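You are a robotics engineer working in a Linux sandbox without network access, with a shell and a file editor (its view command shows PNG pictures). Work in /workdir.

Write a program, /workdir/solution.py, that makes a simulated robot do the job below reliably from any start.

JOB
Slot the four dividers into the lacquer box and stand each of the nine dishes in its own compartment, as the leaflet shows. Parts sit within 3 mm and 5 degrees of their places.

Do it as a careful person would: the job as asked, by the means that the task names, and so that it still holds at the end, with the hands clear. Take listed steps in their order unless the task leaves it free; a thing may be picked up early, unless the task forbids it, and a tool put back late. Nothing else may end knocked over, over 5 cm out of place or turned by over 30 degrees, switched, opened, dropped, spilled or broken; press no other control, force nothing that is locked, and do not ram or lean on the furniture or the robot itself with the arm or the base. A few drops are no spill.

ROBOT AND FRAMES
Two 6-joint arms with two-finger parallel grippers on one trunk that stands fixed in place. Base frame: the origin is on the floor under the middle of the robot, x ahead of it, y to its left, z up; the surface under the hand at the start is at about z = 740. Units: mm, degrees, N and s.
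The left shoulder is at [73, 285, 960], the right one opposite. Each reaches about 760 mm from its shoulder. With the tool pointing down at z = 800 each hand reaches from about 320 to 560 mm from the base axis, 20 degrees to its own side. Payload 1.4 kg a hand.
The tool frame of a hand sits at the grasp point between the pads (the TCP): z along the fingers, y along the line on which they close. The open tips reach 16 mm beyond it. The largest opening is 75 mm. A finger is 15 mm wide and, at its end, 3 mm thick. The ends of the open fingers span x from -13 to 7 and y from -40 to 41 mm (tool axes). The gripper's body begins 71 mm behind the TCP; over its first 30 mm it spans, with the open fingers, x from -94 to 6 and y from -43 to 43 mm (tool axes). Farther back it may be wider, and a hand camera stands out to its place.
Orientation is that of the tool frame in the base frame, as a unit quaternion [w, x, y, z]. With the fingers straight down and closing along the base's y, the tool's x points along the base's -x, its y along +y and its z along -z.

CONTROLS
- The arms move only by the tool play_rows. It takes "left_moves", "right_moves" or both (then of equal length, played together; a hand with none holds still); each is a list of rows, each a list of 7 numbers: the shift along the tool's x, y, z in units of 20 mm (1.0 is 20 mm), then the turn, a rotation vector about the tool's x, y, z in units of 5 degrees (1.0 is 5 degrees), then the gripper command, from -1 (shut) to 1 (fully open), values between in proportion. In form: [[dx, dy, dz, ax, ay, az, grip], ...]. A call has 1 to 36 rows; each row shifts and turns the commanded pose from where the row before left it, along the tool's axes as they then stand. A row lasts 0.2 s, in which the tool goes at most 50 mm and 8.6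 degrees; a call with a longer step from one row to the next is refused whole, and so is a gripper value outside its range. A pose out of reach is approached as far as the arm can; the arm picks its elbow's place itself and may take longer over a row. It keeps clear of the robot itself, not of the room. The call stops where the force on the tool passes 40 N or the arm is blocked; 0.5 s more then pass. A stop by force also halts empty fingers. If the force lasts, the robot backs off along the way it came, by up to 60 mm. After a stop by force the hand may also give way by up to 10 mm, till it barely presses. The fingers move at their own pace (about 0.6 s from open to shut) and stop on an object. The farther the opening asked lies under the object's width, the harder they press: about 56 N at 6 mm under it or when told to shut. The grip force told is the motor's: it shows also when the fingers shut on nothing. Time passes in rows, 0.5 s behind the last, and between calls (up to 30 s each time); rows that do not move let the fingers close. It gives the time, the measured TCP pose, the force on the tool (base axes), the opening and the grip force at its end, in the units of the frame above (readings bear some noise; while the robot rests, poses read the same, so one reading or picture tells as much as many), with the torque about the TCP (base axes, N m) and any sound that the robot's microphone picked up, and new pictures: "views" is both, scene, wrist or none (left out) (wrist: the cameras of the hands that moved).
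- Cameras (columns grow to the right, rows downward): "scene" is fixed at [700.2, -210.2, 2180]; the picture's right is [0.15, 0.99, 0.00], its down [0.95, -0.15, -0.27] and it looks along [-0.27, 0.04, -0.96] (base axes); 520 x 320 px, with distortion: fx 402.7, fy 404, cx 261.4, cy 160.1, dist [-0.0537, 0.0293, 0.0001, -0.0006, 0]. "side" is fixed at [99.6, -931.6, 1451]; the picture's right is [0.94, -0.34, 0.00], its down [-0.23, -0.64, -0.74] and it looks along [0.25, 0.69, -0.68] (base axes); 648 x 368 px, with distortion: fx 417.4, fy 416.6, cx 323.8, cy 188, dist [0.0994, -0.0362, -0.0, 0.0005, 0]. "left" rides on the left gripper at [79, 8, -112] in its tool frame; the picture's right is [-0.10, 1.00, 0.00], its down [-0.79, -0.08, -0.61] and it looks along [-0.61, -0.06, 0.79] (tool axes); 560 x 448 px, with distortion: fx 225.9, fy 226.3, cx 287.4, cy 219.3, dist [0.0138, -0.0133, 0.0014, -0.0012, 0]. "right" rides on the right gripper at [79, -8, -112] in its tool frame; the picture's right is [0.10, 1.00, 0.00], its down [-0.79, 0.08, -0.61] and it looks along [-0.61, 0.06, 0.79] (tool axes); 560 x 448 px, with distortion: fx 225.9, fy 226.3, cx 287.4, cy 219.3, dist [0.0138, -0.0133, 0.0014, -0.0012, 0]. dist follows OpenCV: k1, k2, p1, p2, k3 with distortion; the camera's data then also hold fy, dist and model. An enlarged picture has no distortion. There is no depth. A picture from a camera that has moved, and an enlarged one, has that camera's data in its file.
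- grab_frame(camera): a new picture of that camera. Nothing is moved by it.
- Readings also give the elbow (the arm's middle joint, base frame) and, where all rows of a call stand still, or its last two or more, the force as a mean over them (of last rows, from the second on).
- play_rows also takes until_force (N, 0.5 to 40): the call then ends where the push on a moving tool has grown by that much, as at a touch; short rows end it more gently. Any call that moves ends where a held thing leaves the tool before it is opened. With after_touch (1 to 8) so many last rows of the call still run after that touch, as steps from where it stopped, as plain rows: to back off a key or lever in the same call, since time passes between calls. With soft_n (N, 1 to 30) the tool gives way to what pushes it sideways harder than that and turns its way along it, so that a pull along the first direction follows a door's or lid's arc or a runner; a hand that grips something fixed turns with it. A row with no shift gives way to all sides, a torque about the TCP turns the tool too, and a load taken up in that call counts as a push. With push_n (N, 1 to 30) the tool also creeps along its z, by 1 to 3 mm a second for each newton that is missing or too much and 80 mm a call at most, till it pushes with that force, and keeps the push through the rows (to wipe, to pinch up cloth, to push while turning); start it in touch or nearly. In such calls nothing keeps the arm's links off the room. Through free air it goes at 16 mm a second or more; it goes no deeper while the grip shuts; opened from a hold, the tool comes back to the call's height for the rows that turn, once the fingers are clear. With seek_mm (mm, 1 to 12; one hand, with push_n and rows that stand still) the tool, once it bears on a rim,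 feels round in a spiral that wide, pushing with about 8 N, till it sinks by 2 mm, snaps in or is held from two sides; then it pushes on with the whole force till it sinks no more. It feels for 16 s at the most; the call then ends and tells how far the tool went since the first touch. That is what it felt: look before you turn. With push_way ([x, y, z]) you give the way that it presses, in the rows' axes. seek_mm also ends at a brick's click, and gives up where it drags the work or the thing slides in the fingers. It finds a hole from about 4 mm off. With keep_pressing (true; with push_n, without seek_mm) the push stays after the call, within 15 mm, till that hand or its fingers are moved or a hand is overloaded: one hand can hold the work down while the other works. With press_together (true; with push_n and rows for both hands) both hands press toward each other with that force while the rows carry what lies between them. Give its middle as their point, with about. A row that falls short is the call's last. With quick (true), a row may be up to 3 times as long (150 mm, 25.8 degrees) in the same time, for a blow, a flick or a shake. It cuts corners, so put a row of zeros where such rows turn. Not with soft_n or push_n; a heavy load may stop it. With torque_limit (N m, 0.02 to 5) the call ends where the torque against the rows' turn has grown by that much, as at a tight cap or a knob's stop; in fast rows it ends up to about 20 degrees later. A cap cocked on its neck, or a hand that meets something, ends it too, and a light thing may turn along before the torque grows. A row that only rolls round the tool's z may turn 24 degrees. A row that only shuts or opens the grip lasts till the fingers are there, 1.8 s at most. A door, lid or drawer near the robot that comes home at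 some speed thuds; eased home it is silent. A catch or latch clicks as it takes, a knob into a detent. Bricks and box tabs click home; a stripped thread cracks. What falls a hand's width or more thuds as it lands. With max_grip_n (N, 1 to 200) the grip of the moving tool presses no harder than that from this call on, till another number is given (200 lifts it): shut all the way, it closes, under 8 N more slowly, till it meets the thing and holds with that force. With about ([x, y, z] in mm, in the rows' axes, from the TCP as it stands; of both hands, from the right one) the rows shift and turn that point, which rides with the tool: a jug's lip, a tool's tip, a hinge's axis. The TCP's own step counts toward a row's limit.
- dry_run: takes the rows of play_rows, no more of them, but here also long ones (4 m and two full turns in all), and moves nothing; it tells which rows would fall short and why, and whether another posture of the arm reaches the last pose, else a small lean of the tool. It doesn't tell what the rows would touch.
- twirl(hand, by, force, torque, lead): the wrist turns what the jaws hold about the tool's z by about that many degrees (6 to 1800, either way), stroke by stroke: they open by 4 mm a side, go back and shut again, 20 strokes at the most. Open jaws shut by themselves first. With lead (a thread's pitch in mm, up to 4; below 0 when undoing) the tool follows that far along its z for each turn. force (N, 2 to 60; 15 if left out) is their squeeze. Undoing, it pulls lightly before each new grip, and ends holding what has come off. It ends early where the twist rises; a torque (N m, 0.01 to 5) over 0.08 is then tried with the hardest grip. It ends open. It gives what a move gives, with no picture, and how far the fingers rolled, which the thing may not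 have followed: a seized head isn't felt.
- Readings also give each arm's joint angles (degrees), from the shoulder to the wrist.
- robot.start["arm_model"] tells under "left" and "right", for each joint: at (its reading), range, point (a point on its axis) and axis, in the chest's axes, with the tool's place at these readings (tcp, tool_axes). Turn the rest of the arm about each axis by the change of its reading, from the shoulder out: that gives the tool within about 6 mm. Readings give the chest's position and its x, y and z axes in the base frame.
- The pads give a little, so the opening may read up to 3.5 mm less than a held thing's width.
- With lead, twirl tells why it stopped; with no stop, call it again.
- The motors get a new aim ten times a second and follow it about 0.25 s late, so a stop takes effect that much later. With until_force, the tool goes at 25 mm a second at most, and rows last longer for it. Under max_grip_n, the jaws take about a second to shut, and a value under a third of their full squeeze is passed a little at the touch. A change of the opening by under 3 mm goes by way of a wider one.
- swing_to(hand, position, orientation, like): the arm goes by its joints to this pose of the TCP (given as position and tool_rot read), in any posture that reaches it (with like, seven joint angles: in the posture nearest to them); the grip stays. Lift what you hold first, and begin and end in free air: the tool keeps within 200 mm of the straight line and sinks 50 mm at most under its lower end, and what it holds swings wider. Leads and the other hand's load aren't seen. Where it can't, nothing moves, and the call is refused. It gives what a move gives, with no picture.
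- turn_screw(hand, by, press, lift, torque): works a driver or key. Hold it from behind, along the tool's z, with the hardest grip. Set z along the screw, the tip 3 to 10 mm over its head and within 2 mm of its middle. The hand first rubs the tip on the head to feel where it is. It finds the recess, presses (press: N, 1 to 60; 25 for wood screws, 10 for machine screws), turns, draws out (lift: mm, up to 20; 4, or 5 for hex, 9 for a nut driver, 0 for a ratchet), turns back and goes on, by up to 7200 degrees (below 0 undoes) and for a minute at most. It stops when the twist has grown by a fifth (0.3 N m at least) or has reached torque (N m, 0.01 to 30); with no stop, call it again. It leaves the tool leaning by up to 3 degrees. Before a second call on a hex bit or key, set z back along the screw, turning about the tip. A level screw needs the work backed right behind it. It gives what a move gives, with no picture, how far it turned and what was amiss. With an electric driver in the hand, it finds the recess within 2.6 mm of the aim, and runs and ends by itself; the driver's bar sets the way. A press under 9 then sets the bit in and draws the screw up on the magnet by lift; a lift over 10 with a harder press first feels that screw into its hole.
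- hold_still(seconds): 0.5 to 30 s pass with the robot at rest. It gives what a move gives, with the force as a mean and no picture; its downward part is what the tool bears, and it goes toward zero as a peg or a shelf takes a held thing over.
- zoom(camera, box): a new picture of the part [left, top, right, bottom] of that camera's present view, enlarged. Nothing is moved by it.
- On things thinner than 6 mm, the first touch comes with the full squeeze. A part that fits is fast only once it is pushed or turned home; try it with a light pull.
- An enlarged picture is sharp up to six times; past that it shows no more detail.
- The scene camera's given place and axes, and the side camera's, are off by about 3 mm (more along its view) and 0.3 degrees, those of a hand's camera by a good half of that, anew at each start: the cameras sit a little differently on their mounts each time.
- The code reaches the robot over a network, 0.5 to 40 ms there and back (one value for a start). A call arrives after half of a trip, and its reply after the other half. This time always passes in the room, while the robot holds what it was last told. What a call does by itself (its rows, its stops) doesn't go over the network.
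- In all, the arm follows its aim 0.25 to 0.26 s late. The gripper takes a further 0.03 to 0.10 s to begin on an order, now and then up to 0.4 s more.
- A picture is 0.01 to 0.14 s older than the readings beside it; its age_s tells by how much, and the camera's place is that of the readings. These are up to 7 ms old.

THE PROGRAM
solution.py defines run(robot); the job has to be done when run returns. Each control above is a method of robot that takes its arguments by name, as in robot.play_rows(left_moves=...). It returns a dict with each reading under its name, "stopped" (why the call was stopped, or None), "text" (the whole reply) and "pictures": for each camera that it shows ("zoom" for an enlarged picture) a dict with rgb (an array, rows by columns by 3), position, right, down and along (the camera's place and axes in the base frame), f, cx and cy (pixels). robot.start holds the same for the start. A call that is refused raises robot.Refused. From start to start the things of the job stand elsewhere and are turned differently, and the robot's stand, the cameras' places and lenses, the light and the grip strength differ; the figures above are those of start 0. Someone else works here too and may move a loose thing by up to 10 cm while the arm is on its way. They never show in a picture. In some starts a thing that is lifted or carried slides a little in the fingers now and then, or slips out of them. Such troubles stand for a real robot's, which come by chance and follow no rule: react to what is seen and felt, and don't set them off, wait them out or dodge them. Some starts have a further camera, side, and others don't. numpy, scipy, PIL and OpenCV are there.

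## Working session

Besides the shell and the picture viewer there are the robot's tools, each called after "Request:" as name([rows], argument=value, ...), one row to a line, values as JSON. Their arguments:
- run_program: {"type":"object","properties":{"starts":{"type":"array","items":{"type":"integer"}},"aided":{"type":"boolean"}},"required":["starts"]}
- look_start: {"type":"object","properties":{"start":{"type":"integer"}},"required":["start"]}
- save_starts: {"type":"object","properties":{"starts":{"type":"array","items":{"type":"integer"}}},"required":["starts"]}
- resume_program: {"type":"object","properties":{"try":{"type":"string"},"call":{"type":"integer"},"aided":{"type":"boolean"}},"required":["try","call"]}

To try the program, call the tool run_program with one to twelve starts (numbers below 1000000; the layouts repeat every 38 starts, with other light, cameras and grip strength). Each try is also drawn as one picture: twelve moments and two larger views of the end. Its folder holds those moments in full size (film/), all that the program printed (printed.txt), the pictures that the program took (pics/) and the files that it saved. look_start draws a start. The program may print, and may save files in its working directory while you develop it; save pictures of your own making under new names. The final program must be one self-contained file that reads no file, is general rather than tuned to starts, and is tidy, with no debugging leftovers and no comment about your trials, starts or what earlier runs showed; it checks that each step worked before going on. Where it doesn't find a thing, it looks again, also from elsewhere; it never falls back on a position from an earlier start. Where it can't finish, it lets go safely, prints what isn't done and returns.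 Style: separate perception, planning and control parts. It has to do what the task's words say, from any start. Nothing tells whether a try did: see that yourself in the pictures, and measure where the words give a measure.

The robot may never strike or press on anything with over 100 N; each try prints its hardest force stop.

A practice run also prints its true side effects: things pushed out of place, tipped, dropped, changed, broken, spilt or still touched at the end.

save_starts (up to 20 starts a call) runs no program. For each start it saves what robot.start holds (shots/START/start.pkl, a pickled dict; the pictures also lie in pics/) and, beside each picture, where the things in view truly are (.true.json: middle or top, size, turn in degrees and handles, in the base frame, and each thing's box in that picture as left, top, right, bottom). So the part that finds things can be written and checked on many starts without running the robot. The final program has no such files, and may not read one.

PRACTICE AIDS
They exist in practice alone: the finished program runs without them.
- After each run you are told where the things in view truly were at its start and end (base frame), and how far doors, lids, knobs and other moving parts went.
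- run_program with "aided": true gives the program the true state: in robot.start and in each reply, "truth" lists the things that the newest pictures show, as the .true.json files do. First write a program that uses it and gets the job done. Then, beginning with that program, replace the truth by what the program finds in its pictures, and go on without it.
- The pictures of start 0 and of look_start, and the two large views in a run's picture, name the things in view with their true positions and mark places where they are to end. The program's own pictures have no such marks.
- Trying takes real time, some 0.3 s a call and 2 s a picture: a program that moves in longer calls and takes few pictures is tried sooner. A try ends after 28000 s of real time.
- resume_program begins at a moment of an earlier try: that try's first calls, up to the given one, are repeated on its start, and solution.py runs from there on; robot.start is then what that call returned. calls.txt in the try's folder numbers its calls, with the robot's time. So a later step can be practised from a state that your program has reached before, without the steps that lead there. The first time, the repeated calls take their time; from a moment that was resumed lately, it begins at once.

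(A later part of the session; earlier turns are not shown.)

```bash
cd /workdir; cat src/p4_plan.py src/p5_arm.py
```

```text
# ======================================================================================================
# Planning: what goes where, how to hold it, and by which way
# ======================================================================================================

# The leaflet's steps, in the box's frame: plain dividers across, black ones over them, then the dishes row by row.
SLOTS = ([("plain", level_pose((x, 0, BOX_FLOOR), 90)) for x in (SLOT_AT, -SLOT_AT)]
         + [("black", level_pose((0, y, BOX_FLOOR), 0)) for y in (-SLOT_AT, SLOT_AT)])
ROWS = (("black bean", "egg roll", "kelp roll"), ("fish cake", "prawn", "chestnut"),
        ("lotus root", "salmon roe", "carrot"))
CELLS = {name: pose((2 * SLOT_AT * (1 - row), 2 * SLOT_AT * (1 - column), BOX_FLOOR))
         for row, names in enumerate(ROWS) for column, name in enumerate(names)}

PARKED = {"left": np.array([55.0, -10, 115, 75, 0, 0]), "right": np.array([-100.0, -10, 115, 75, 0, 0])}
# Views of the box for calibration: ahead of its middle, aside, above the table, turned, and least lean.
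CALIBRATION_VIEWS = ((-20, 0, 165, 0, 5), (0, 20, 140, 50, 5), (0, -20, 130, -50, 5), (-10, 0, 90, 0, -5),
                     (50, 0, 90, 0, 30), (-30, 50, 85, 30, 0), (-30, -50, 85, -30, 0), (-70, 0, 90, 0, 15))
HALF_TURN = level_pose((0, 0, 0), 180)
BAR_OPENING, DISH_OPENING = 26.0, 63.0
BAR_SLOPE = 3.0                 # a divider goes in with the end under the camera lower by this angle


def title(name):
    return f"{name} {'dish' if name in CELLS else 'divider'}"


@dataclass
class Layout:
    """Where the things are believed to be."""
    box: np.ndarray = None
    leaflet: np.ndarray = None
    racked: list = field(default_factory=list)      # loose dividers, as (kind, pose)
    filled: list = field(default_factory=list)      # dividers that are in, as (kind, pose in the box's frame)
    dishes: dict = field(default_factory=dict)
    placed: set = field(default_factory=set)        # dishes that were seen to stand in their places
    spots: list = field(default_factory=list)       # where a dish could stand, if nothing else does

    def in_box(self, points, margin=0.0):
        return np.abs(apply(inv(self.box), points)[..., :2]).max(-1) < BOX_OUTER + margin

    def rests(self, name, near):
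        """Free places where this dish can be put down for a while, the nearest first."""
        places = [spot for spot in self.spots if not self.in_box(spot[:3, 3], DISH_RADIUS + 10)]
        places += [self.box @ cell for other, cell in CELLS.items() if other != name]
        free = [place for place in places
                if all(distance(place, frame) > 62 for other, frame in self.dishes.items() if other != name)]
        return sorted(free, key=partial(distance, near))

    def solids(self, without=()):
        base, wall = np.eye(4), ((BOX_LINER, -BOX_OUTER, 0), (BOX_OUTER, BOX_OUTER, BOX_TOP))
        bar = ((-BAR_HALF, -BAR_SIDE, 0), (BAR_HALF, BAR_SIDE, BAR_TOP))
        solids = [Solid(base, (-2000, -2000, 0), (2000, 2000, TRAY_Z)), Solid(base, *ARM_PLATE)]
        solids += [Solid(self.box @ level_pose((0, 0, 0), 90 * quarter), *wall) for quarter in range(4)]
        solids += [Solid(self.box @ frame, *bar) for _, frame in self.filled]
        for _, frame in self.racked:
            solids += [Solid(frame, *bar), Solid(frame, *BAR_CLIP), Solid(frame @ HALF_TURN, *BAR_CLIP)]
        solids += [Solid(frame, (0, 0, 0), (0, 0, DISH_TOP), DISH_RADIUS)
                   for name, frame in self.dishes.items() if name not in without]
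        if self.leaflet is not None:
            sheet = self.leaflet @ pose(rotation=turn(Y * LEAFLET_LEAN))
            solids.append(Solid(sheet, (-3, -LEAFLET_HALF - 3, 0), (15, LEAFLET_HALF + 3, LEAFLET_LENGTH + 10)))
        return solids


@dataclass
class Solid:
    """A cuboid between two corners, widened sideways by a radius."""
    frame: np.ndarray
    low: tuple
    high: tuple
    radius: float = 0.0

    def distance(self, points):
        local = (points - self.frame[:3, 3]) @ self.frame[:3, :3]
        x, y, up = np.moveaxis(np.maximum(self.low - local, local - self.high), -1, 0)
        out = np.hypot(np.maximum(x, 0), np.maximum(y, 0)) + np.minimum(np.maximum(x, y), 0) - self.radius
        return np.hypot(np.maximum(out, 0), np.maximum(up, 0)) + np.minimum(np.maximum(out, up), 0)


@dataclass
class Grasp:
    tool: np.ndarray        # the tool's pose in the part's frame
    cost: float
    firm: bool = True       # good enough to put a dish into its compartment


@dataclass
class Station:
    """How a hand stands at one end of a move."""
    spin: np.ndarray        # the turn about the part's upright axis, as a pose
    way: np.ndarray         # the shift by which it comes and leaves


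@dataclass
class Move:
    side: str
    grasp: Grasp
    pick: Station
    cost: float
    stopover: np.ndarray = None     # where a dish is put down to be taken anew


@dataclass
class Load:
    """The part in the hand."""
    name: str               # a dish's name or a divider's kind
    pose: np.ndarray        # in the tool's frame
    grasp: Grasp
    stopover: np.ndarray = None

    def corners(self, tool):
        return apply(tool @ self.pose, DISH_HULL if self.name in CELLS else BAR_HULL)

    def balls(self):
        balls = DISH_BALLS if self.name in CELLS else BAR_BALLS
        return np.column_stack([apply(self.pose, balls[:, :3]), balls[:, 3]])


def hand_pose(point, yaw=0.0, lean=0.0, bank=0.0, pad=(0, 0, 0)):
    """The tool's pose that brings the place pad on the fingers to point. A positive lean lowers the camera."""
    rotation = turn(Z * yaw) @ turn(X * bank) @ turn(-Y * lean) @ TOOL_DOWN
    return pose(point - rotation @ np.asarray(pad, float), rotation)


def hand_balls(side, opening):
    """The hand as balls (x, y, z, radius) in the tool's frame, a small margin included."""
    balls = [(82, 8 if side == "left" else -8, -116, 16), (55, 0, -117, 12), (28, 0, -117, 12),
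             (-44, -20, -72, 36), (-44, 20, -72, 36), (-44, 0, -120, 38), (-44, 0, -166, 42)]
    balls += [(x, y, z, 5) for x in (-94, -44, 6) for y in (-43, 0, 43) for z in (-62, -100)]
    for z in (16, 8, 0, -10, -20, -32, -45, -57):
        back, thickness = (np.interp(-z, -FINGER[:, 0], FINGER[:, k]) for k in (1, 2))
        balls += [(x, sign * (opening / 2 + y), z, 1.5 - z / 25) for sign in (-1, 1)
                  for x, y in ((back, 0), (back, thickness), ((back + FINGER_FRONT) / 2, thickness),
                               (FINGER_FRONT, thickness), (FINGER_FRONT, 0))]
    return np.array(balls, float)


BAR_BALLS = np.array([(x, 0, 3, 5) for x in np.linspace(-BAR_HALF, BAR_HALF, 25)])
DISH_BALLS = np.column_stack([circle(10) * 20 + 6 * Z, np.full(10, 6.0)])


def clearance(tools, balls, solids):
    """The least gap between the balls and the solids, for each tool pose."""
    centres = np.einsum("nij,bj->nbi", tools[:, :3, :3], balls[:, :3]) + tools[:, None, :3, 3]
    gaps = np.full(len(tools), 50.0)
    for solid in solids:
        near = solid.distance(tools[:, :3, 3]) < 230
        gaps[near] = np.minimum(gaps[near], (solid.distance(centres[near]) - balls[:, 3]).min(1))
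    return gaps


def strain(model, tools):
    """How awkward the postures for these poses are; infinite for those that the arm cannot hold steadily."""
    joints = model.joints(tools)
    _, _, elbow, pitch, sideways, roll = np.moveaxis(np.abs(joints), -1, 0)
    excess = np.stack([(model.least_elbow + 32 - elbow) / 14, (elbow - 135) / 15, (pitch - 78) / 6, sideways / 35, (roll - 90) / 20])
    possible = (joints > JOINT_MIN + 2).all(-1) & (joints < JOINT_MAX - 2).all(-1) & (elbow > model.least_elbow)
    return np.where(possible, (np.maximum(excess, 0) ** 2).sum(0), np.inf)


def stations(model, place, grasps, yaws, ways, balls, solids):
    """For each grasp, the cost of holding a part at this place, and the best way to stand there."""
    spins = pose(rotation=turn(np.outer(yaws, Z)))
    tools = place @ spins @ np.array([grasp.tool for grasp in grasps])[:, None]

    def add_cost(cost, shift, weight):
        open_ = np.isfinite(cost)
        if open_.any():
            cost[open_] += weight * strain(model, pose(shift) @ tools[open_])
            open_ = np.isfinite(cost)
            gaps = clearance(pose(shift) @ tools[open_], balls, solids)
            cost[open_] += np.where(gaps < 0, np.inf, 2 * weight * np.exp(-np.abs(gaps) / 4))
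        return cost

    there = add_cost(np.zeros(tools.shape[:2]), np.zeros(3), 1.0)
    costs, chosen = np.full(len(grasps), np.inf), [None] * len(grasps)
    for rank, way in enumerate(ways):
        total = np.where(np.isinf(costs)[:, None], there + 3 * rank, np.inf)
        total = add_cost(add_cost(total, way, 0.2), way / 2, 0.1)
        for index in np.flatnonzero(np.isfinite(total).any(1)):
            costs[index], chosen[index] = total[index].min(), Station(spins[total[index].argmin()], way)
    return costs, chosen


def viewpoint(model, layout, point, yaw, least_lean):
    """An easy and clear pose for looking down from about this point, or None."""
    tools = np.array([hand_pose(point, yaw, lean) for lean in range(least_lean, 50, 5)])
    easy = (strain(model, tools) < 2) & (clearance(tools, hand_balls(model.side, FULL_OPENING), layout.solids()) > 18)
    return tools[easy.argmax()] if easy.any() else None


def bearing_from(side, point):
    toward = point - ARM_ROOT[side]
    return np.degrees(np.arctan2(toward[1], toward[0]))


def calibration_views(model, layout):
    frame = level_pose(layout.box[:3, 3], bearing_from(model.side, layout.box[:3, 3]))
    tools = [viewpoint(model, layout, apply(frame, (ahead, aside, height)), yaw_of(frame) + yaw, least_lean)
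             for ahead, aside, height, yaw, least_lean in CALIBRATION_VIEWS]
    return [tool for tool in tools if tool is not None]


def side_views(model, layout, slot):
    """Poses from which the camera sees a divider in this slot from the side, where its height shows."""
    frame = layout.box @ slot
    inward = np.sign(inv(slot)[1, 3])
    tools = [viewpoint(model, layout, apply(frame, (along, inward * aside, height)), yaw_of(frame) - inward * yaw, 0)
             for along, aside, height, yaw in ((-10, 80, 90, 20), (-10, -70, 90, -20), (-30, 85, 80, 0),
                                               (-30, -75, 80, 0), (-50, 50, 80, 0))]
    return [tool for tool in tools if tool is not None]


def entry_pose(depth, gap, aside=0.0, slope=BAR_SLOPE):
    """A divider on its way in, in its slot's frame: its low corner is depth under the rim and gap from the wall."""
    return pose((gap - BOX_INNER, aside, BOX_TOP - BOX_FLOOR - depth), turn(-Y * slope)) @ pose(X * BAR_HALF)


def between_pads(part, height):
    """A part's pose in the tool's frame once the pads have closed on it at this height and set it straight."""
    along = unit(part[:3, 0] * [1, 0, 1])
    return pose(apply(part, Z * height) * [1, 0, 1], np.column_stack([along, Y, np.cross(along, Y)])) @ pose(-Z * height)


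# How a divider stands in its slot's frame when one end or both have stayed on the rim.
HIGH_STANDS = [pose(Z * height, turn(Y * slope)) for height, slope in ((12, 5.6), (12, -5.6), (23, 0))]

# A divider is held near one end, so that the camera looks straight down on that end and its slot.
BAR_GRASPS = [Grasp(hand_pose((-offset, 0, height), lean=lean, pad=8 * Z),
                    ((lean + 5) / 22) ** 2 + ((offset - 55) / 25) ** 2 + (height - 17) / 4)
              for lean in range(-15, 46, 5) for offset in (55, 62, 69, 78, 90, 106) for height in (17, 22)]

# A dish is held across its middle. Fingertips alone draw a far one nearer, and a banked hand reaches under the plate.
DISH_GRASPS = ([Grasp(hand_pose(26 * Z, lean=lean, pad=8 * Z), (lean / 28) ** 2) for lean in range(-25, 51, 5)]
               + [Grasp(hand_pose((-short, 0, height), lean=lean, pad=(3, 0, 16)), lean / 7 + (short + 5) ** 2 / 12, False)
                  for lean, height in ((48, 26), (52, 26), (56, 26), (59, 28), (62, 30), (64, 32)) for short in range(-5, 14, 3)]
               + [Grasp(hand_pose(height * Z, lean=lean, bank=bank, pad=8 * Z), (bank / 8) ** 2 + height / 8, False)
                  for lean in (-30, -20, -10) for bank in (-24, -12, 0, 12, 24) for height in (26, 35)])
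DISH_WAYS = (50 * Z, 50 * Z - 12 * X, 36 * Z + 36 * X)


def slot_stations(model, layout, slot, grasps):
    return stations(model, layout.box @ slot, grasps, (0, 180), [42 * Z], hand_balls(model.side, 14), layout.solids())


def plan_bar(models, layout, bar, slot):
    """The best way to take a standing divider for this slot, or None."""
    moves = []
    for side, model in models.items():
        pick_costs, picks = stations(model, bar, BAR_GRASPS, (0, 180), [45 * Z, 45 * Z - 12 * X],
                                     hand_balls(side, BAR_OPENING), layout.solids())
        costs = 0.5 * pick_costs + slot_stations(model, layout, slot, BAR_GRASPS)[0]
        moves += [Move(side, grasp, pick, grasp.cost + cost)
                  for grasp, pick, cost in zip(BAR_GRASPS, picks, costs) if np.isfinite(cost)]
    return min(moves, key=lambda move: move.cost, default=None)


def dish_stations(model, layout, name, place, grasps):
    return stations(model, pose(place[:3, 3]), grasps, range(-150, 151, 10), DISH_WAYS,
                    hand_balls(model.side, DISH_OPENING), layout.solids([name]))


def plan_dish(models, layout, name, rests=()):
    """The first of the cheapest moves that bring a dish to its compartment, by way of these resting places, or None."""
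    places = [layout.dishes[name], layout.box @ CELLS[name], *rests]
    holding = np.array([grasp.cost for grasp in DISH_GRASPS])
    loose = np.array([not grasp.firm for grasp in DISH_GRASPS])
    points = np.array([place[:3, 3] for place in places])
    lengths = np.linalg.norm(points[:, None] - points, axis=-1)[..., None]
    effort = 5 + holding + lengths * np.where(loose, 0.04, 0.002) + np.where(layout.in_box(points)[:, None] & loose, np.inf, 0)
    effort[:, 1] += holding
    sides, steps, picks = list(models), [], []
    for side in sides:
        costs, chosen = zip(*(dish_stations(models[side], layout, name, place, DISH_GRASPS) for place in places))
        steps.append(0.6 * np.array(costs)[:, None] + costs + effort)
        picks.append(chosen[0])
    steps = np.stack(steps, 2)
    totals, onward = dijkstra(steps.min((2, 3)).T, indices=1, return_predecessors=True)
    if onward[0] < 0:
        return None
    hand, index = np.unravel_index(steps[0, onward[0]].argmin(), steps.shape[2:])
    return Move(sides[hand], DISH_GRASPS[index], picks[hand][index], totals[0], places[onward[0]] if onward[0] > 1 else None)


def glide(model, start, end, arch=0.0, held=None, pace=1.0):
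    """Postures from one to another, one a row. The tool's height changes evenly, and a held part keeps its tilt."""
    first, last = model.tool(start), model.tool(end)
    rows = max(np.abs(end - start).max() / 4, np.linalg.norm((last - first)[:3, 3]) / 25, arch / 8) / pace
    shares = np.sin(np.linspace(0, np.pi / 2, int(rows + np.sqrt(rows)) + 3)[1:]) ** 2
    path = start + np.outer(shares, end - start)
    if rows * pace < 3:
        return path
    for joints, share in zip(path[:-1], shares):
        tool, righting = model.tool(joints), np.zeros(3)
        rise = first[2, 3] + share * (last - first)[2, 3] + arch * np.sin(np.pi * share) ** 0.6 - tool[2, 3]
        if held is not None:
            upright = unit(((first + share * (last - first)) @ held)[:3, 2])
            righting = np.degrees(np.cross((tool @ held)[:3, 2], upright))
        free = [1, 3, 4, 5]
        joints[free] += np.linalg.solve(joint_jacobian(model.tool, joints)[2:, free], [rise, *righting])
    return np.clip(path, JOINT_MIN + 1, JOINT_MAX - 1)


def route(model, start, end, balls, solids, held=None):
    """The plainest path between two postures that keeps clear, or None."""
    def gaps(path):
        return clearance(np.array([model.tool(joints) for joints in path]), balls, solids)

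    needed = min(3.0, gaps([start, end]).min() - 1)
    for arch in (0, 15, 35, 70):
        path = glide(model, start, end, arch, held)
        if gaps(path).min() >= needed:
            return path
    for share, (shoulder, elbow) in itertools.product((0.5, 0.0, 1.0), ((15, 100), (10, 85), (25, 75))):
        via = start + share * (end - start)
        via[1:4] = shoulder, elbow, min(via[1:4].sum() - shoulder - elbow, 86)
        path = np.concatenate([glide(model, start, via, 0, held), glide(model, via, end, 0, held)])
        if gaps(path).min() >= needed:
            return path
    return None
# ======================================================================================================
# Control: one arm
# ======================================================================================================

class Trouble(Exception):
    """A step did not work out."""


class ArmModel:
    """Where the tool truly is at given joint readings: joint offsets, and small shifts of root and tool."""

    DOUBT = np.array([2.0] * 6 + [10.0] * 3 + [1.5] * 3 + [0.3] * 3)
    NOISE = np.array([1.0] * 3 + [0.25] * 3)

    def __init__(self, side):
        self.side = side
        self.forget()

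    def forget(self):
        self.errors, self.sightings = np.zeros(len(self.DOUBT)), []

    def tool(self, joints, errors=None):
        errors = self.errors if errors is None else errors
        return pose(errors[6:9]) @ forward(self.side, joints + errors[:6]) @ nudge(errors[9:])

    def joints(self, tool):
        return inverse(self.side, pose(-self.errors[6:9]) @ tool @ inv(nudge(self.errors[9:]))) - self.errors[:6]

    @property
    def least_elbow(self):
        """Where the hand hangs farther in than it is read, the arm stretches to make up for it and is straight sooner."""
        return np.clip(25 + 3 * self.errors[1:4].sum(), 24, 44)

    def within_reach(self, tool):
        """The pose, drawn a little toward the shoulder if the arm would be too straight there."""
        tools = pose(np.outer(range(10), unit((ARM_ROOT[self.side] - tool[:3, 3]) * [1, 1, 0]))) @ tool
        return tools[np.argmax(self.joints(tools)[:, 2] > self.least_elbow)]

    def learn(self, joints, tool):
        def misfit(errors):
            return np.concatenate([twist(self.tool(at, errors), seen) / self.NOISE for at, seen in self.sightings]
                                  + [errors / self.DOUBT])

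        self.sightings.append((joints, tool))
        self.errors = least_squares(misfit, self.errors, loss="soft_l1", f_scale=2.0, max_nfev=8).x


class Arm:
    """Moves one arm by its joints, leaning on each by its friction, and takes its hand's pictures."""

    FRICTION = np.array([0.39, 0.57, 0.48, 0.44, 0.53, 0.44])    # how far a moving joint trails its command,
    REACH_FRICTION = np.array([0, 0.85, 0, 0, 0, 0]) / 1000      # and how much farther for each mm of reach
    SCATTER = np.array([0.05, 0.13, 0.28, 0.12, 0.09, 0.09])     # how far it may still land from its aim
    STIFFNESS = np.array([1400.0] * 3 + [175.0] * 3)             # N mm for each degree
    JOINT_SETS = np.array(list(itertools.product((False, True), repeat=6))[1:])

    def __init__(self, robot, side):
        self.robot, self.side, self.model = robot, side, ArmModel(side)
        self.opening, self.mount = FULL_OPENING, None
        self.weight, self.droop = 0.0, np.zeros(6)
        self._read(robot.start)
        self.command = forward(side, self.joints)

    def _read(self, reply):
        """Keep a reply's readings. The joints are sharpened with the pose that is read beside them."""
        sign = -1 if self.side == "left" else 1
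        told = np.delete(reply[f"{self.side}_joint angles"], 2)
        joints = (told - [0, 0, 0, 0, 90, 0]) * [sign, 1, 1, 1, -sign, -sign]
        rotation = Rotation.from_quat(np.roll(reply[f"{self.side}_tool_rot"], -1)).as_matrix()
        weights = 0.04 / np.array([0.2] * 3 + [0.08] * 3)
        jacobian = joint_jacobian(lambda at: forward(self.side, at), joints) * weights[:, None]
        misfit = twist(forward(self.side, joints), pose(reply[f"{self.side}_position"], rotation)) * weights
        self.joints = joints + np.linalg.solve(jacobian.T @ jacobian + np.eye(6), jacobian.T @ misfit)
        self.width, self.force = reply[f"{self.side}_gripper_width"], np.array(reply[f"{self.side}_wrist_force"])

    @property
    def tool(self):
        return self.model.tool(self.joints)

    def take_stock(self):
        """Swing up a little in free air. This fixes the commanded pose, from which all rows count."""
        joints = np.clip(self.joints - [0, 2, 0, -2, 0, 0], JOINT_MIN + [1, 1, 12, 1, 1, 1], JOINT_MAX - 2)
        goal = forward(self.side, joints)
        self._read(self.robot.swing_to(hand=self.side, position=goal[:3, 3].tolist(),
                                       orientation=np.roll(Rotation.from_matrix(goal[:3, :3]).as_quat(), 1).tolist()))
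        self.command = goal

    def _rows_to(self, joints):
        goal = forward(self.side, np.clip(joints, JOINT_MIN + [1, 1, 4, 0.3, 1, 0.3], JOINT_MAX - 0.3))
        step = inv(self.command) @ goal
        count = int(max(np.linalg.norm(step[:3, 3]) / 48, np.linalg.norm(turn_of(step)) / 8.2)) + 1
        spin, grip = turn_of(step) / count, float(np.clip(2 * self.opening / FULL_OPENING - 1, -1, 1))
        self.command = goal
        return [(turn(-spin * k) @ step[:3, 3] / count / 20).tolist() + (spin / 5).tolist() + [grip]
                for k in range(count)]

    def _play(self, rows, **options):
        for first in range(0, len(rows), 36):
            reply = self.robot.play_rows(**{f"{self.side}_moves": rows[first:first + 36]}, **options)
            self._read(reply)
            short = [text for name, text in reply.items() if name.startswith(f"{self.side} hand out of reach")]
            if reply["stopped"] or short:
                self.command = forward(self.side, self.joints)
                raise Trouble(f"the {self.side} arm was stopped: {reply['stopped'] or short[0]}")

    def _order(self, joints, leaning=0.0):
        """The command under which the joints come to this posture, leaning this way on their friction."""
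        place = partial(forward, self.side)
        reach = np.hypot(*(place(joints)[:3, 3] - ARM_ROOT[self.side])[:2])
        bearing = self.weight * np.degrees(joint_jacobian(place, joints)[2]) / self.STIFFNESS
        return joints + self.droop + bearing + leaning * (self.FRICTION + reach * self.REACH_FRICTION)

    def follow(self, path):
        """Pass through postures, one a row, then wait and take the lean off the joints so that they stay."""
        rows, aim, leaning = [], self.joints, np.zeros(6)
        for joints in path:
            leaning, aim = np.clip(leaning + (joints - aim) / 0.03, -1, 1), joints
            rows += self._rows_to(self._order(aim, leaning))
        self._play(rows + [row for share in (1, 1, 0) for row in self._rows_to(self._order(aim, share * leaning))])

    def sweep(self, path):
        """Follow a path through free air. What each joint then falls short of its aim tells of its droop."""
        moving = np.abs(path[-1] - self.joints) > 1
        self.follow(path)
        self.droop += 0.15 * np.clip(path[-1] - self.joints, -0.7, 0.7) * moving

    def miss(self, goal, focus):
        """How far a frame that rides on the tool is from where the goal would put it, in that frame's axes."""
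        return twist(np.eye(4), inv(goal @ focus) @ self.tool @ focus)

    def posture(self, goal, focus, slack, joint_sets=JOINT_SETS):
        """Joints that bring the focus to the goal. Rough joints stay still where smoother ones can make up for them."""
        ideal = self.model.joints(goal)
        if not (np.all((ideal > JOINT_MIN) & (ideal < JOINT_MAX + 1)) and ideal[2] > self.model.least_elbow - 4):
            raise Trouble(f"the {self.side} arm cannot reach there")
        undo = inv(goal @ focus)
        jacobian = joint_jacobian(lambda at: undo @ self.model.tool(at) @ focus, ideal) / np.array(slack)[:, None]
        choices = []
        for moving in joint_sets:
            off = np.where(moving, 0, self.joints - ideal)
            off[moving] = np.linalg.lstsq(jacobian[:, moving], -jacobian @ off, rcond=None)[0]
            left = np.abs(jacobian @ off)
            choices.append(((left.max() > 0.7, left @ left + ((jacobian * self.SCATTER * moving) ** 2).sum()), off))
        return ideal + min(choices, key=lambda choice: choice[0])[1]

    def step(self, goal, focus=np.eye(4), slack=(1, 1, 1, 0.5, 0.5, 0.5), pace=0.5):
        self.follow(glide(self.model, self.joints, self.posture(goal, focus, slack), pace=pace))

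    def feel_along(self, goals, focus, slack):
        """Pass through nearby poses in touch with something. The elbow, the roughest joint, takes no part."""
        self.follow([self.posture(goal, focus, slack, [np.arange(6) != 2]) for goal in goals])

    def settle(self, goal, focus, slack, tries=5):
        """Step toward the goal until the readings put the focus within its slack."""
        for _ in range(tries):
            if np.all(np.abs(self.miss(goal, focus)) <= slack):
                break
            self.step(goal, focus, slack)

    def align(self, sight, focus, slack, looks=3):
        """Settle on the goal that sight() gives from a new picture, until a picture shows the focus there."""
        for _ in range(looks):
            goal = sight()
            if np.all(np.abs(self.miss(goal, focus)) <= slack):
                break
            self.settle(goal, focus, 0.75 * np.array(slack), tries=4)
        return goal

    def grip(self, opening, **limit):
        self.opening = opening
        self._play([row for _ in range(3) for row in self._rows_to(self._order(self.joints))], **limit)

    def look(self):
        """A picture from the hand's camera, placed by the arm's model, with the gripper blanked out."""
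        view = View(self.robot.grab_frame(camera=self.side)["pictures"][self.side])
        if self.mount is None:
            fit = fit_shape(view, partial(finger_outline, opening=self.opening), self.tool, (2, 2, 2, 0.2, 0.2, 0.2), view.pose)
            if not fit.holds(0.7):
                raise Trouble(f"the {self.side} hand's camera does not show the fingers")
            self.mount = inv(fit.pose) @ view.pose
        view.pose = self.tool @ self.mount
        view.hidden = view.covered(gripper_solids(self.tool, self.width + 1), 2)
        return view
```

```bash
cd /workdir; cat src/p6_job.py
```

```text
# ======================================================================================================
# Control: the job
# ======================================================================================================

BAR_GRIP, DISH_GRIP = 45.0, 30.0
LOW_CORNER = pose(-X * BAR_HALF)
WALL_PULL = -3.5                # a divider's end is drawn this far past the wall, so that it stays against it
WELL_PLACED = 2.0               # a dish that is farther than this from its place is set again
MOST_SETBACKS = 5


class Job:
    def __init__(self, robot):
        self.robot, self.layout = robot, Layout()
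        self.arms = {side: Arm(robot, side) for side in ("right", "left")}
        self.models = {side: arm.model for side, arm in self.arms.items()}
        self.arm = self.arms["right"]       # the one at work; the other is parked
        self.load, self.calibrated = None, False
        self.perch = None                   # the posture in free air from which the hand has gone down to work

    # ---- Getting about

    def travel(self, joints):
        arm, load = self.arm, self.load
        balls = hand_balls(arm.side, max(arm.width, arm.opening))
        path = route(arm.model, arm.joints, joints, np.concatenate([balls, load.balls()]) if load else balls,
                     self.layout.solids(), load and load.pose) if np.isfinite(joints).all() else None
        if path is None:
            raise Trouble(f"the {arm.side} arm has no clear way")
        self.perch = None
        arm.sweep(path)
        self.perch = joints

    def travel_to(self, tool):
        self.travel(self.arm.model.joints(tool))

    def park(self):
        joints = PARKED[self.arm.side].copy()
        if self.load:
            joints[3] = min(joints[3] - np.degrees(np.arcsin(self.load.grasp.tool[0, 2])), JOINT_MAX[3] - 2)
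        if np.abs(self.arm.joints - joints).max() > 5:
            self.travel(joints)

    def use(self, side):
        if self.arm.side != side:
            self.park()
            self.arm, self.perch = self.arms[side], None
            self.arm.take_stock()
        return self.arm

    def fold_arms(self):
        for side, arm in self.arms.items():
            arm.take_stock()
            folded = np.concatenate([arm.joints[:1], PARKED[side][1:]])
            arm.follow(np.concatenate([glide(arm.model, arm.joints, folded), glide(arm.model, folded, PARKED[side])]))
        self.arm.take_stock()

    def back_off(self):
        """After a setback, bring the hand into free air and see whether it still holds its part."""
        arm, perch, self.perch = self.arm, self.perch, None
        if perch is not None:
            arm.follow(glide(arm.model, arm.joints, perch, pace=0.4))
        arm.take_stock()
        if self.load:
            self.load.stopover = None
            if not self.holds(self.load.name):
                self.carry(None)

    def carry(self, load):
        self.load, self.arm.weight = load, DISH_WEIGHT if load and load.name in CELLS else 0.0

    def holds(self, name):
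        least, most = (38, 58) if name in CELLS else (1.2, 7.5)
        return least < self.arm.width < most

    def take(self, load, force):
        opening = self.arm.opening
        self.arm.grip(0, max_grip_n=force)
        if not self.holds(load.name):
            self.arm.grip(opening)
            raise Trouble(f"the fingers missed the {title(load.name)}")
        self.carry(load)

    def release(self, opening):
        self.arm.grip(opening)
        self.carry(None)

    # ---- Looking

    def table_view(self):
        whole = View(self.robot.grab_frame(camera="scene")["pictures"]["scene"])
        size = whole.size * 0.35
        corners = [(whole.size - size) * (column, row) for row in (0, 0.5, 1) for column in (0, 0.5, 1)]
        return stitched(whole, [self.enlarged(corner, corner + size) for corner in corners], 3)

    def enlarged(self, low, high):
        return View(self.robot.zoom(camera="scene", box=[int(edge) for edge in (*low, *high)])["pictures"]["zoom"])

    def survey(self):
        """Look over the table afresh. Only what is in the box is carried over, and only if it is still there."""
        self.park()
        view, before = self.table_view(), self.layout
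        box = find_box(view, before.filled)
        if box is None:
            raise Trouble("the box is not to be seen")
        racked, dishes = find_racked_bars(view), find_dishes(view, box)
        placed = {name for name in before.placed & set(dishes) if distance(dishes[name], box @ CELLS[name]) < 3}
        things = [box, *dishes.values(), *(bar for _, bar in racked), *before.spots]
        spots = find_free_spots(view, things) + list(dishes.values())
        self.layout = Layout(box, find_leaflet(view), racked, before.filled, dishes, placed, spots)

    def sight_box(self, view, guess, doubt, share=0.6):
        """The box as the hand's camera places it."""
        solids = [apply(guess @ inv(self.layout.box) @ frame, DISH_HULL) for frame in self.layout.dishes.values()]
        hidden = view.covered(solids + ([self.load.corners(self.arm.tool)] if self.load else []))
        outline, doubt = partial(box_outline, filled=self.layout.filled), np.repeat([doubt, doubt / 3], 3)
        fits = []
        for scatter in np.random.default_rng(0).normal(size=(6, 6)) * np.linspace(0, 1, 6)[:, None] ** 0.3:
            pivot = self.arm.tool @ nudge(scatter * doubt)
            fits.append(fit_shape(view, outline, pivot @ inv(self.arm.tool) @ guess, doubt, pivot, hidden))
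            fit = max(fits, key=lambda fit: fit.share)
            if fit.holds(0.85) or fit.holds(share) and sum(other.share > fit.share - 0.02 for other in fits) > 1:
                break
        if not fit.holds(share, 40):
            raise Trouble("the hand's camera does not show the box where it was")
        return fit.pose

    def calibrate(self):
        """Learn the arms' errors from views of the box. They count only if the box has stayed in its place."""
        box = self.layout.box
        for side in self.arms:
            arm, misses = self.use(side), 0
            arm.model.forget()
            for tool in calibration_views(arm.model, self.layout):
                self.travel_to(tool)
                try:
                    seen = self.sight_box(arm.look(), box, 4 if arm.model.sightings else 9, 0.68)
                    arm.model.learn(arm.joints, box @ inv(seen) @ arm.tool)
                except Trouble:
                    misses += 1
                    if misses > 2:
                        raise
        self.survey()
        if np.any(np.abs(twist(box, self.layout.box)) > (2, 2, 2, 1, 1, 0.6)):
            raise Trouble("the box has moved")
        self.calibrated = True

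    # ---- Dividers

    def sight_bar(self, view, kind, ground, guess, doubt):
        pivot = pose(self.arm.tool[:3, 3], guess[:3, :3])
        fit = fit_shape(view, partial(bar_outline, kind=kind, ground=ground), guess, doubt, pivot)
        if not (fit.holds(0.5) and bar_ends_there(view, fit.pose, kind, ground)):
            raise Trouble(f"the hand's camera does not show the {title(kind)} where it was")
        return fit.pose

    def fetch_bar(self, kind, slot):
        racked = self.layout.racked
        moves = {index: plan_bar(self.models, self.layout, bar, slot) for index, (other, bar) in enumerate(racked) if other == kind}
        index = min(filter(moves.get, moves), key=lambda index: moves[index].cost, default=None)
        if index is None:
            raise Trouble(f"no {title(kind)} is to be seen within reach")
        move = moves[index]
        arm, bar, hold = self.use(move.side), racked[index][1] @ move.pick.spin, move.grasp.tool
        ground = "box" if self.layout.in_box(bar[:3, 3]) else "tray"
        focus, slack = pose(rotation=hold[:3, :3].T), (2.5, 1.5, 2, 1, 0.7, 0.6)

        def sight(doubt=(2, 2, 0.7, 0.1, 0.1, 0.4)):
            nonlocal bar
            bar = self.sight_bar(arm.look(), kind, ground, bar, doubt)
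            return bar @ hold

        arm.opening = BAR_OPENING
        self.travel_to(pose(move.pick.way) @ bar @ hold)
        goal = sight((5, 5, 1.5, 0.2, 0.2, 1))
        arm.settle(pose(move.pick.way / 2) @ goal, focus, (3, 3, 3, 1, 1, 1))
        arm.settle(goal, focus, slack)
        goal = arm.align(sight, focus, slack)
        self.take(Load(kind, between_pads(inv(arm.tool) @ bar, BAR_TOP), move.grasp), BAR_GRIP)
        del racked[index]
        arm.step(raised(arm.tool, 14), self.load.pose, (1, 1, 2, 1, 0.5, 0.5), pace=0.25)
        arm.step(pose(move.pick.way) @ goal)

    def insert_bar(self, slot):
        """Dip the end under the camera into its slot, draw it to the wall, then let the far end down."""
        arm, load, box = self.arm, self.load, self.layout.box

        def at(depth, gap, aside=0.0, slope=BAR_SLOPE):
            return box @ slot @ entry_pose(depth, gap, aside, slope) @ inv(load.pose)

        def sight(depth, gap):
            nonlocal box
            box = self.sight_box(arm.look(), box, 1.5)
            return at(depth, gap)

        self.travel_to(at(-20, 12, slope=0))
        view = arm.look()
        load.pose = inv(arm.tool) @ self.sight_bar(view, load.name, "box", arm.tool @ load.pose, (3, 0.5, 0.3, 0.1, 0.1, 0.2))
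        box, corner = self.sight_box(view, box, 4), load.pose @ LOW_CORNER
        arm.settle(at(-6, 1.5), corner, (1.5, 1.5, 2, 0.6, 0.5, 0.5))
        arm.align(partial(sight, -3, 1.5), corner, (0.9, 0.9, 2.2, 1.3, 0.8, 0.35))
        arm.step(at(4, 1.0), corner, (0.5, 0.5, 1.5, 2, 1.2, 0.3), pace=0.15)
        slack = (0.5, 0.5, 1, 1.5, 1, 0.15)
        arm.feel_along([at(4 + 0.4 * row, max(WALL_PULL, -1.5 * row), aside)
                        for row, aside in enumerate((0, 0, 0, 1.5, 2.5, 0, -1.5, -2.5, 0, 0))], corner, slack)
        gap, aside, high = arm.miss(sight(7, 0.5), corner)[:3]
        entered = abs(gap) < 2 and abs(aside) < 1.8 and high < 4.5
        if entered:
            arm.feel_along([at(depth, WALL_PULL) for depth in np.arange(8, 21, 1.5)], corner, slack)
            arm.feel_along([at(21, -1, slope=slope) for slope in np.linspace(BAR_SLOPE, -0.3, 7)], corner, slack)
            sight(0, 0)
            ends = apply(inv(box @ slot) @ arm.tool @ load.pose, [-X * BAR_HALF, X * BAR_HALF])
            entered = ends[:, 2].max() < 14
        if not entered:
            arm.step(at(-8, 1.5), corner, slack, pace=0.25)
        return entered

    def inspect_bar(self, kind, slot):
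        """Look from the side whether a divider has gone right down. If not, note where it stands."""
        arm, layout = self.arm, self.layout
        outline = partial(bar_outline, kind=kind, ground="box")
        arm.opening = FULL_OPENING
        for tool in side_views(arm.model, layout, slot)[:3]:
            self.travel_to(tool)
            view = arm.look()
            box = self.sight_box(view, layout.box, 4)
            home = fit_shape(view, outline, box @ slot, (0.5, 0.3, 0.4, 0.5, 0.1, 0.1))
            high = best_fit(view, outline, [box @ slot @ stand for stand in HIGH_STANDS], (3, 2, 3, 2, 1.5, 1))
            if home.holds(max(0.45, high.share - 0.1)):
                layout.filled.append((kind, slot))
                return
            if high.holds(0.55):
                layout.racked.append((kind, layout.box @ inv(box) @ high.pose))
                return
        raise Trouble(f"the {title(kind)} is not to be seen in its slot")

    def deliver_bar(self, kind, slot):
        (put,) = slot_stations(self.arm.model, self.layout, slot, [self.load.grasp])[1]
        if put is None:
            raise Trouble(f"the slot for the {title(kind)} is out of reach")
        slot = slot @ put.spin
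        if not any(self.insert_bar(slot) for _ in range(4)):
            raise Trouble(f"the {title(kind)} does not go into its slot")
        self.release(14)
        self.arm.step(pose(put.way) @ self.arm.tool)
        self.inspect_bar(kind, slot)

    # ---- Dishes

    def sight_dish(self, view, name, guess, doubt):
        nearer = [apply(frame, DISH_HULL) for other, frame in self.layout.dishes.items()
                  if other != name and distance(frame, view.pose) < distance(guess, view.pose)]
        sunk = self.layout.in_box(guess[:3, 3]) and guess[2, 3] < TABLE_Z + BOX_TOP
        fit = fit_shape(view, partial(dish_outline, sunk=sunk), guess, doubt, guess @ pose(Z * DISH_RIM), view.covered(nearer, 1))
        if not (fit.holds(0.55) and looks_like(view, fit.pose, name)):
            raise Trouble(f"the hand's camera does not show the {title(name)} where it was")
        return fit.pose

    def fetch_dish(self, name):
        layout = self.layout
        if name not in layout.dishes:
            raise Trouble(f"the {title(name)} is not to be seen")
        move = plan_dish(self.models, layout, name)
        if move is None or move.cost > 13:
            move = plan_dish(self.models, layout, name, layout.rests(name, layout.dishes[name])[:45])
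        if move is None:
            raise Trouble(f"the {title(name)} is out of reach")
        arm, hold, way = self.use(move.side), move.grasp.tool, pose(move.pick.way)
        dish = pose(layout.dishes[name][:3, 3]) @ move.pick.spin
        focus, slack = pose(8 * Z, hold[:3, :3].T), (2.5, 2, 2.5, 1.2, 2, 3)

        def sight(doubt=(2, 2, 1, 0.5, 0.5, 0.01)):
            nonlocal dish
            dish = self.sight_dish(arm.look(), name, dish, doubt)
            return arm.model.within_reach(pose(apply(dish, 26 * Z) - 26 * Z) @ move.pick.spin @ hold)

        arm.opening = DISH_OPENING
        self.travel_to(way @ dish @ hold)
        goal = sight((5, 5, 2, 0.7, 0.7, 0.01))
        arm.settle(pose(0.6 * move.pick.way) @ goal, focus, (5, 2, 7, 2, 3, 3))
        arm.settle(goal, focus, slack)
        goal = arm.align(sight, focus, slack)
        self.take(Load(name, between_pads(inv(arm.tool) @ dish, DISH_RIM), move.grasp, move.stopover), DISH_GRIP)
        del layout.dishes[name]
        arm.step(way @ goal)

    def deliver_dish(self, name):
        """Put the dish where it was meant to go, or else on the nearest free place that the hand can reach."""
        layout, load = self.layout, self.load
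        wanted = layout.box @ CELLS[name] if load.stopover is None else load.stopover
        for place in (wanted, *layout.rests(name, wanted)):
            (put,) = dish_stations(self.arm.model, layout, name, place, [load.grasp])[1]
            if put and (load.grasp.firm or not layout.in_box(place[:3, 3])):
                break
        else:
            raise Trouble(f"there is no place within reach for the {title(name)}")
        self.stand_dish(pose(place[:3, 3]) @ put.spin, put.way)
        off = inv(layout.box @ CELLS[name]) @ layout.dishes[name]
        if np.hypot(*off[:2, 3]) < WELL_PLACED and tilt_of(off) < 4:
            layout.placed.add(name)

    def stand_dish(self, place, way):
        """Lower the dish, steering by the box if it goes in there, let go, and note where it has come to stand."""
        arm, load, box = self.arm, self.load, self.layout.box
        target, in_box = inv(box) @ place, self.layout.in_box(place[:3, 3])

        def at(height):
            rotation = (box @ target @ load.grasp.tool)[:3, :3]
            askew = np.degrees(np.cross(rotation @ load.pose[:3, 2], box[:3, 2]))
            rotation = turn(askew * min(1, 4 / (np.linalg.norm(askew) + 1e-9))) @ rotation
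            dip = 20 * np.sin(np.radians(tilt_of(rotation @ load.pose[:3, :3])))
            return pose(apply(box @ target, Z * (height + dip)) - rotation @ load.pose[:3, 3], rotation)

        def sight(height, doubt=1.5, slip=(1, 0.01, 1, 0.01, 0.3, 0.01)):
            nonlocal box
            view = arm.look()
            load.pose = inv(arm.tool) @ self.sight_dish(view, load.name, arm.tool @ held, slip)
            box = self.sight_box(view, box, doubt) if in_box else box
            return at(height)

        self.travel_to(pose(way) @ place @ load.grasp.tool)
        held = load.pose
        arm.settle(pose(0.7 * way) @ sight(0, 4, (4, 0.2, 4, 0.2, 4, 0.01)), load.pose, (3, 3, 3, 1.5, 1.5, 3))
        held = load.pose
        arm.settle(at(7), load.pose, (2, 2, 3, 1.5, 1.5, 4))
        if in_box:
            arm.align(partial(sight, 2.5), load.pose, (1.2, 1.2, 2.4, 2, 2, 6), looks=4)
        else:
            arm.step(at(-4), load.pose, (1, 1, 1, 2.5, 2.5, 5), pace=0.25)
        dish = arm.tool @ load.pose
        self.release(DISH_OPENING - 2)
        self.layout.dishes[load.name] = place
        arm.step(pose(way) @ arm.tool)
        view = arm.look()
        if in_box:
            box = self.sight_box(view, box, 2)
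            dish = self.sight_dish(view, load.name, box @ target, (2, 2, 0.1, 0.3, 0.3, 0.01))
        else:
            dish = self.sight_dish(view, load.name, dish, (3, 3, 3, 2, 2, 0.01))
        self.layout.dishes[load.name] = self.layout.box @ inv(box) @ dish

    # ---- The order of the work

    def next_step(self):
        """What the leaflet asks for next, or None when all is in."""
        layout = self.layout
        if not self.calibrated:
            return self.calibrate
        if len(layout.filled) < len(SLOTS):
            return partial(self.deliver_bar if self.load else self.fetch_bar, *SLOTS[len(layout.filled)])
        if self.load:
            return partial(self.deliver_dish, self.load.name)
        return next((partial(self.fetch_dish, name) for name in CELLS if name not in layout.placed), None)

    def undone(self):
        return ([title(kind) for kind, _ in SLOTS[len(self.layout.filled):]]
                + [title(name) for name in CELLS if name not in self.layout.placed])

    def work(self):
        """Go through the steps until a fresh look over the table finds nothing left, or nothing gets on any more."""
        self.fold_arms()
        fewest, idle, upset, looked = np.inf, 0, False, False
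        while idle < 3 * MOST_SETBACKS and (self.undone() or not looked):
            idle, fewest = (0, len(self.undone())) if len(self.undone()) < fewest else (idle + 1, fewest)
            try:
                if upset:
                    self.back_off()
                step = None if upset or self.layout.box is None else self.next_step()
                (step or self.survey)()
                upset, looked = False, step is None
            except (Trouble, self.robot.Refused) as trouble:
                print(f"Setback: {trouble}")
                upset = True


def run(robot):
    job = Job(robot)
    job.work()
    print("Not in place: " + ", ".join(job.undone()) if job.undone() else "All dividers and dishes are in their places.")
```

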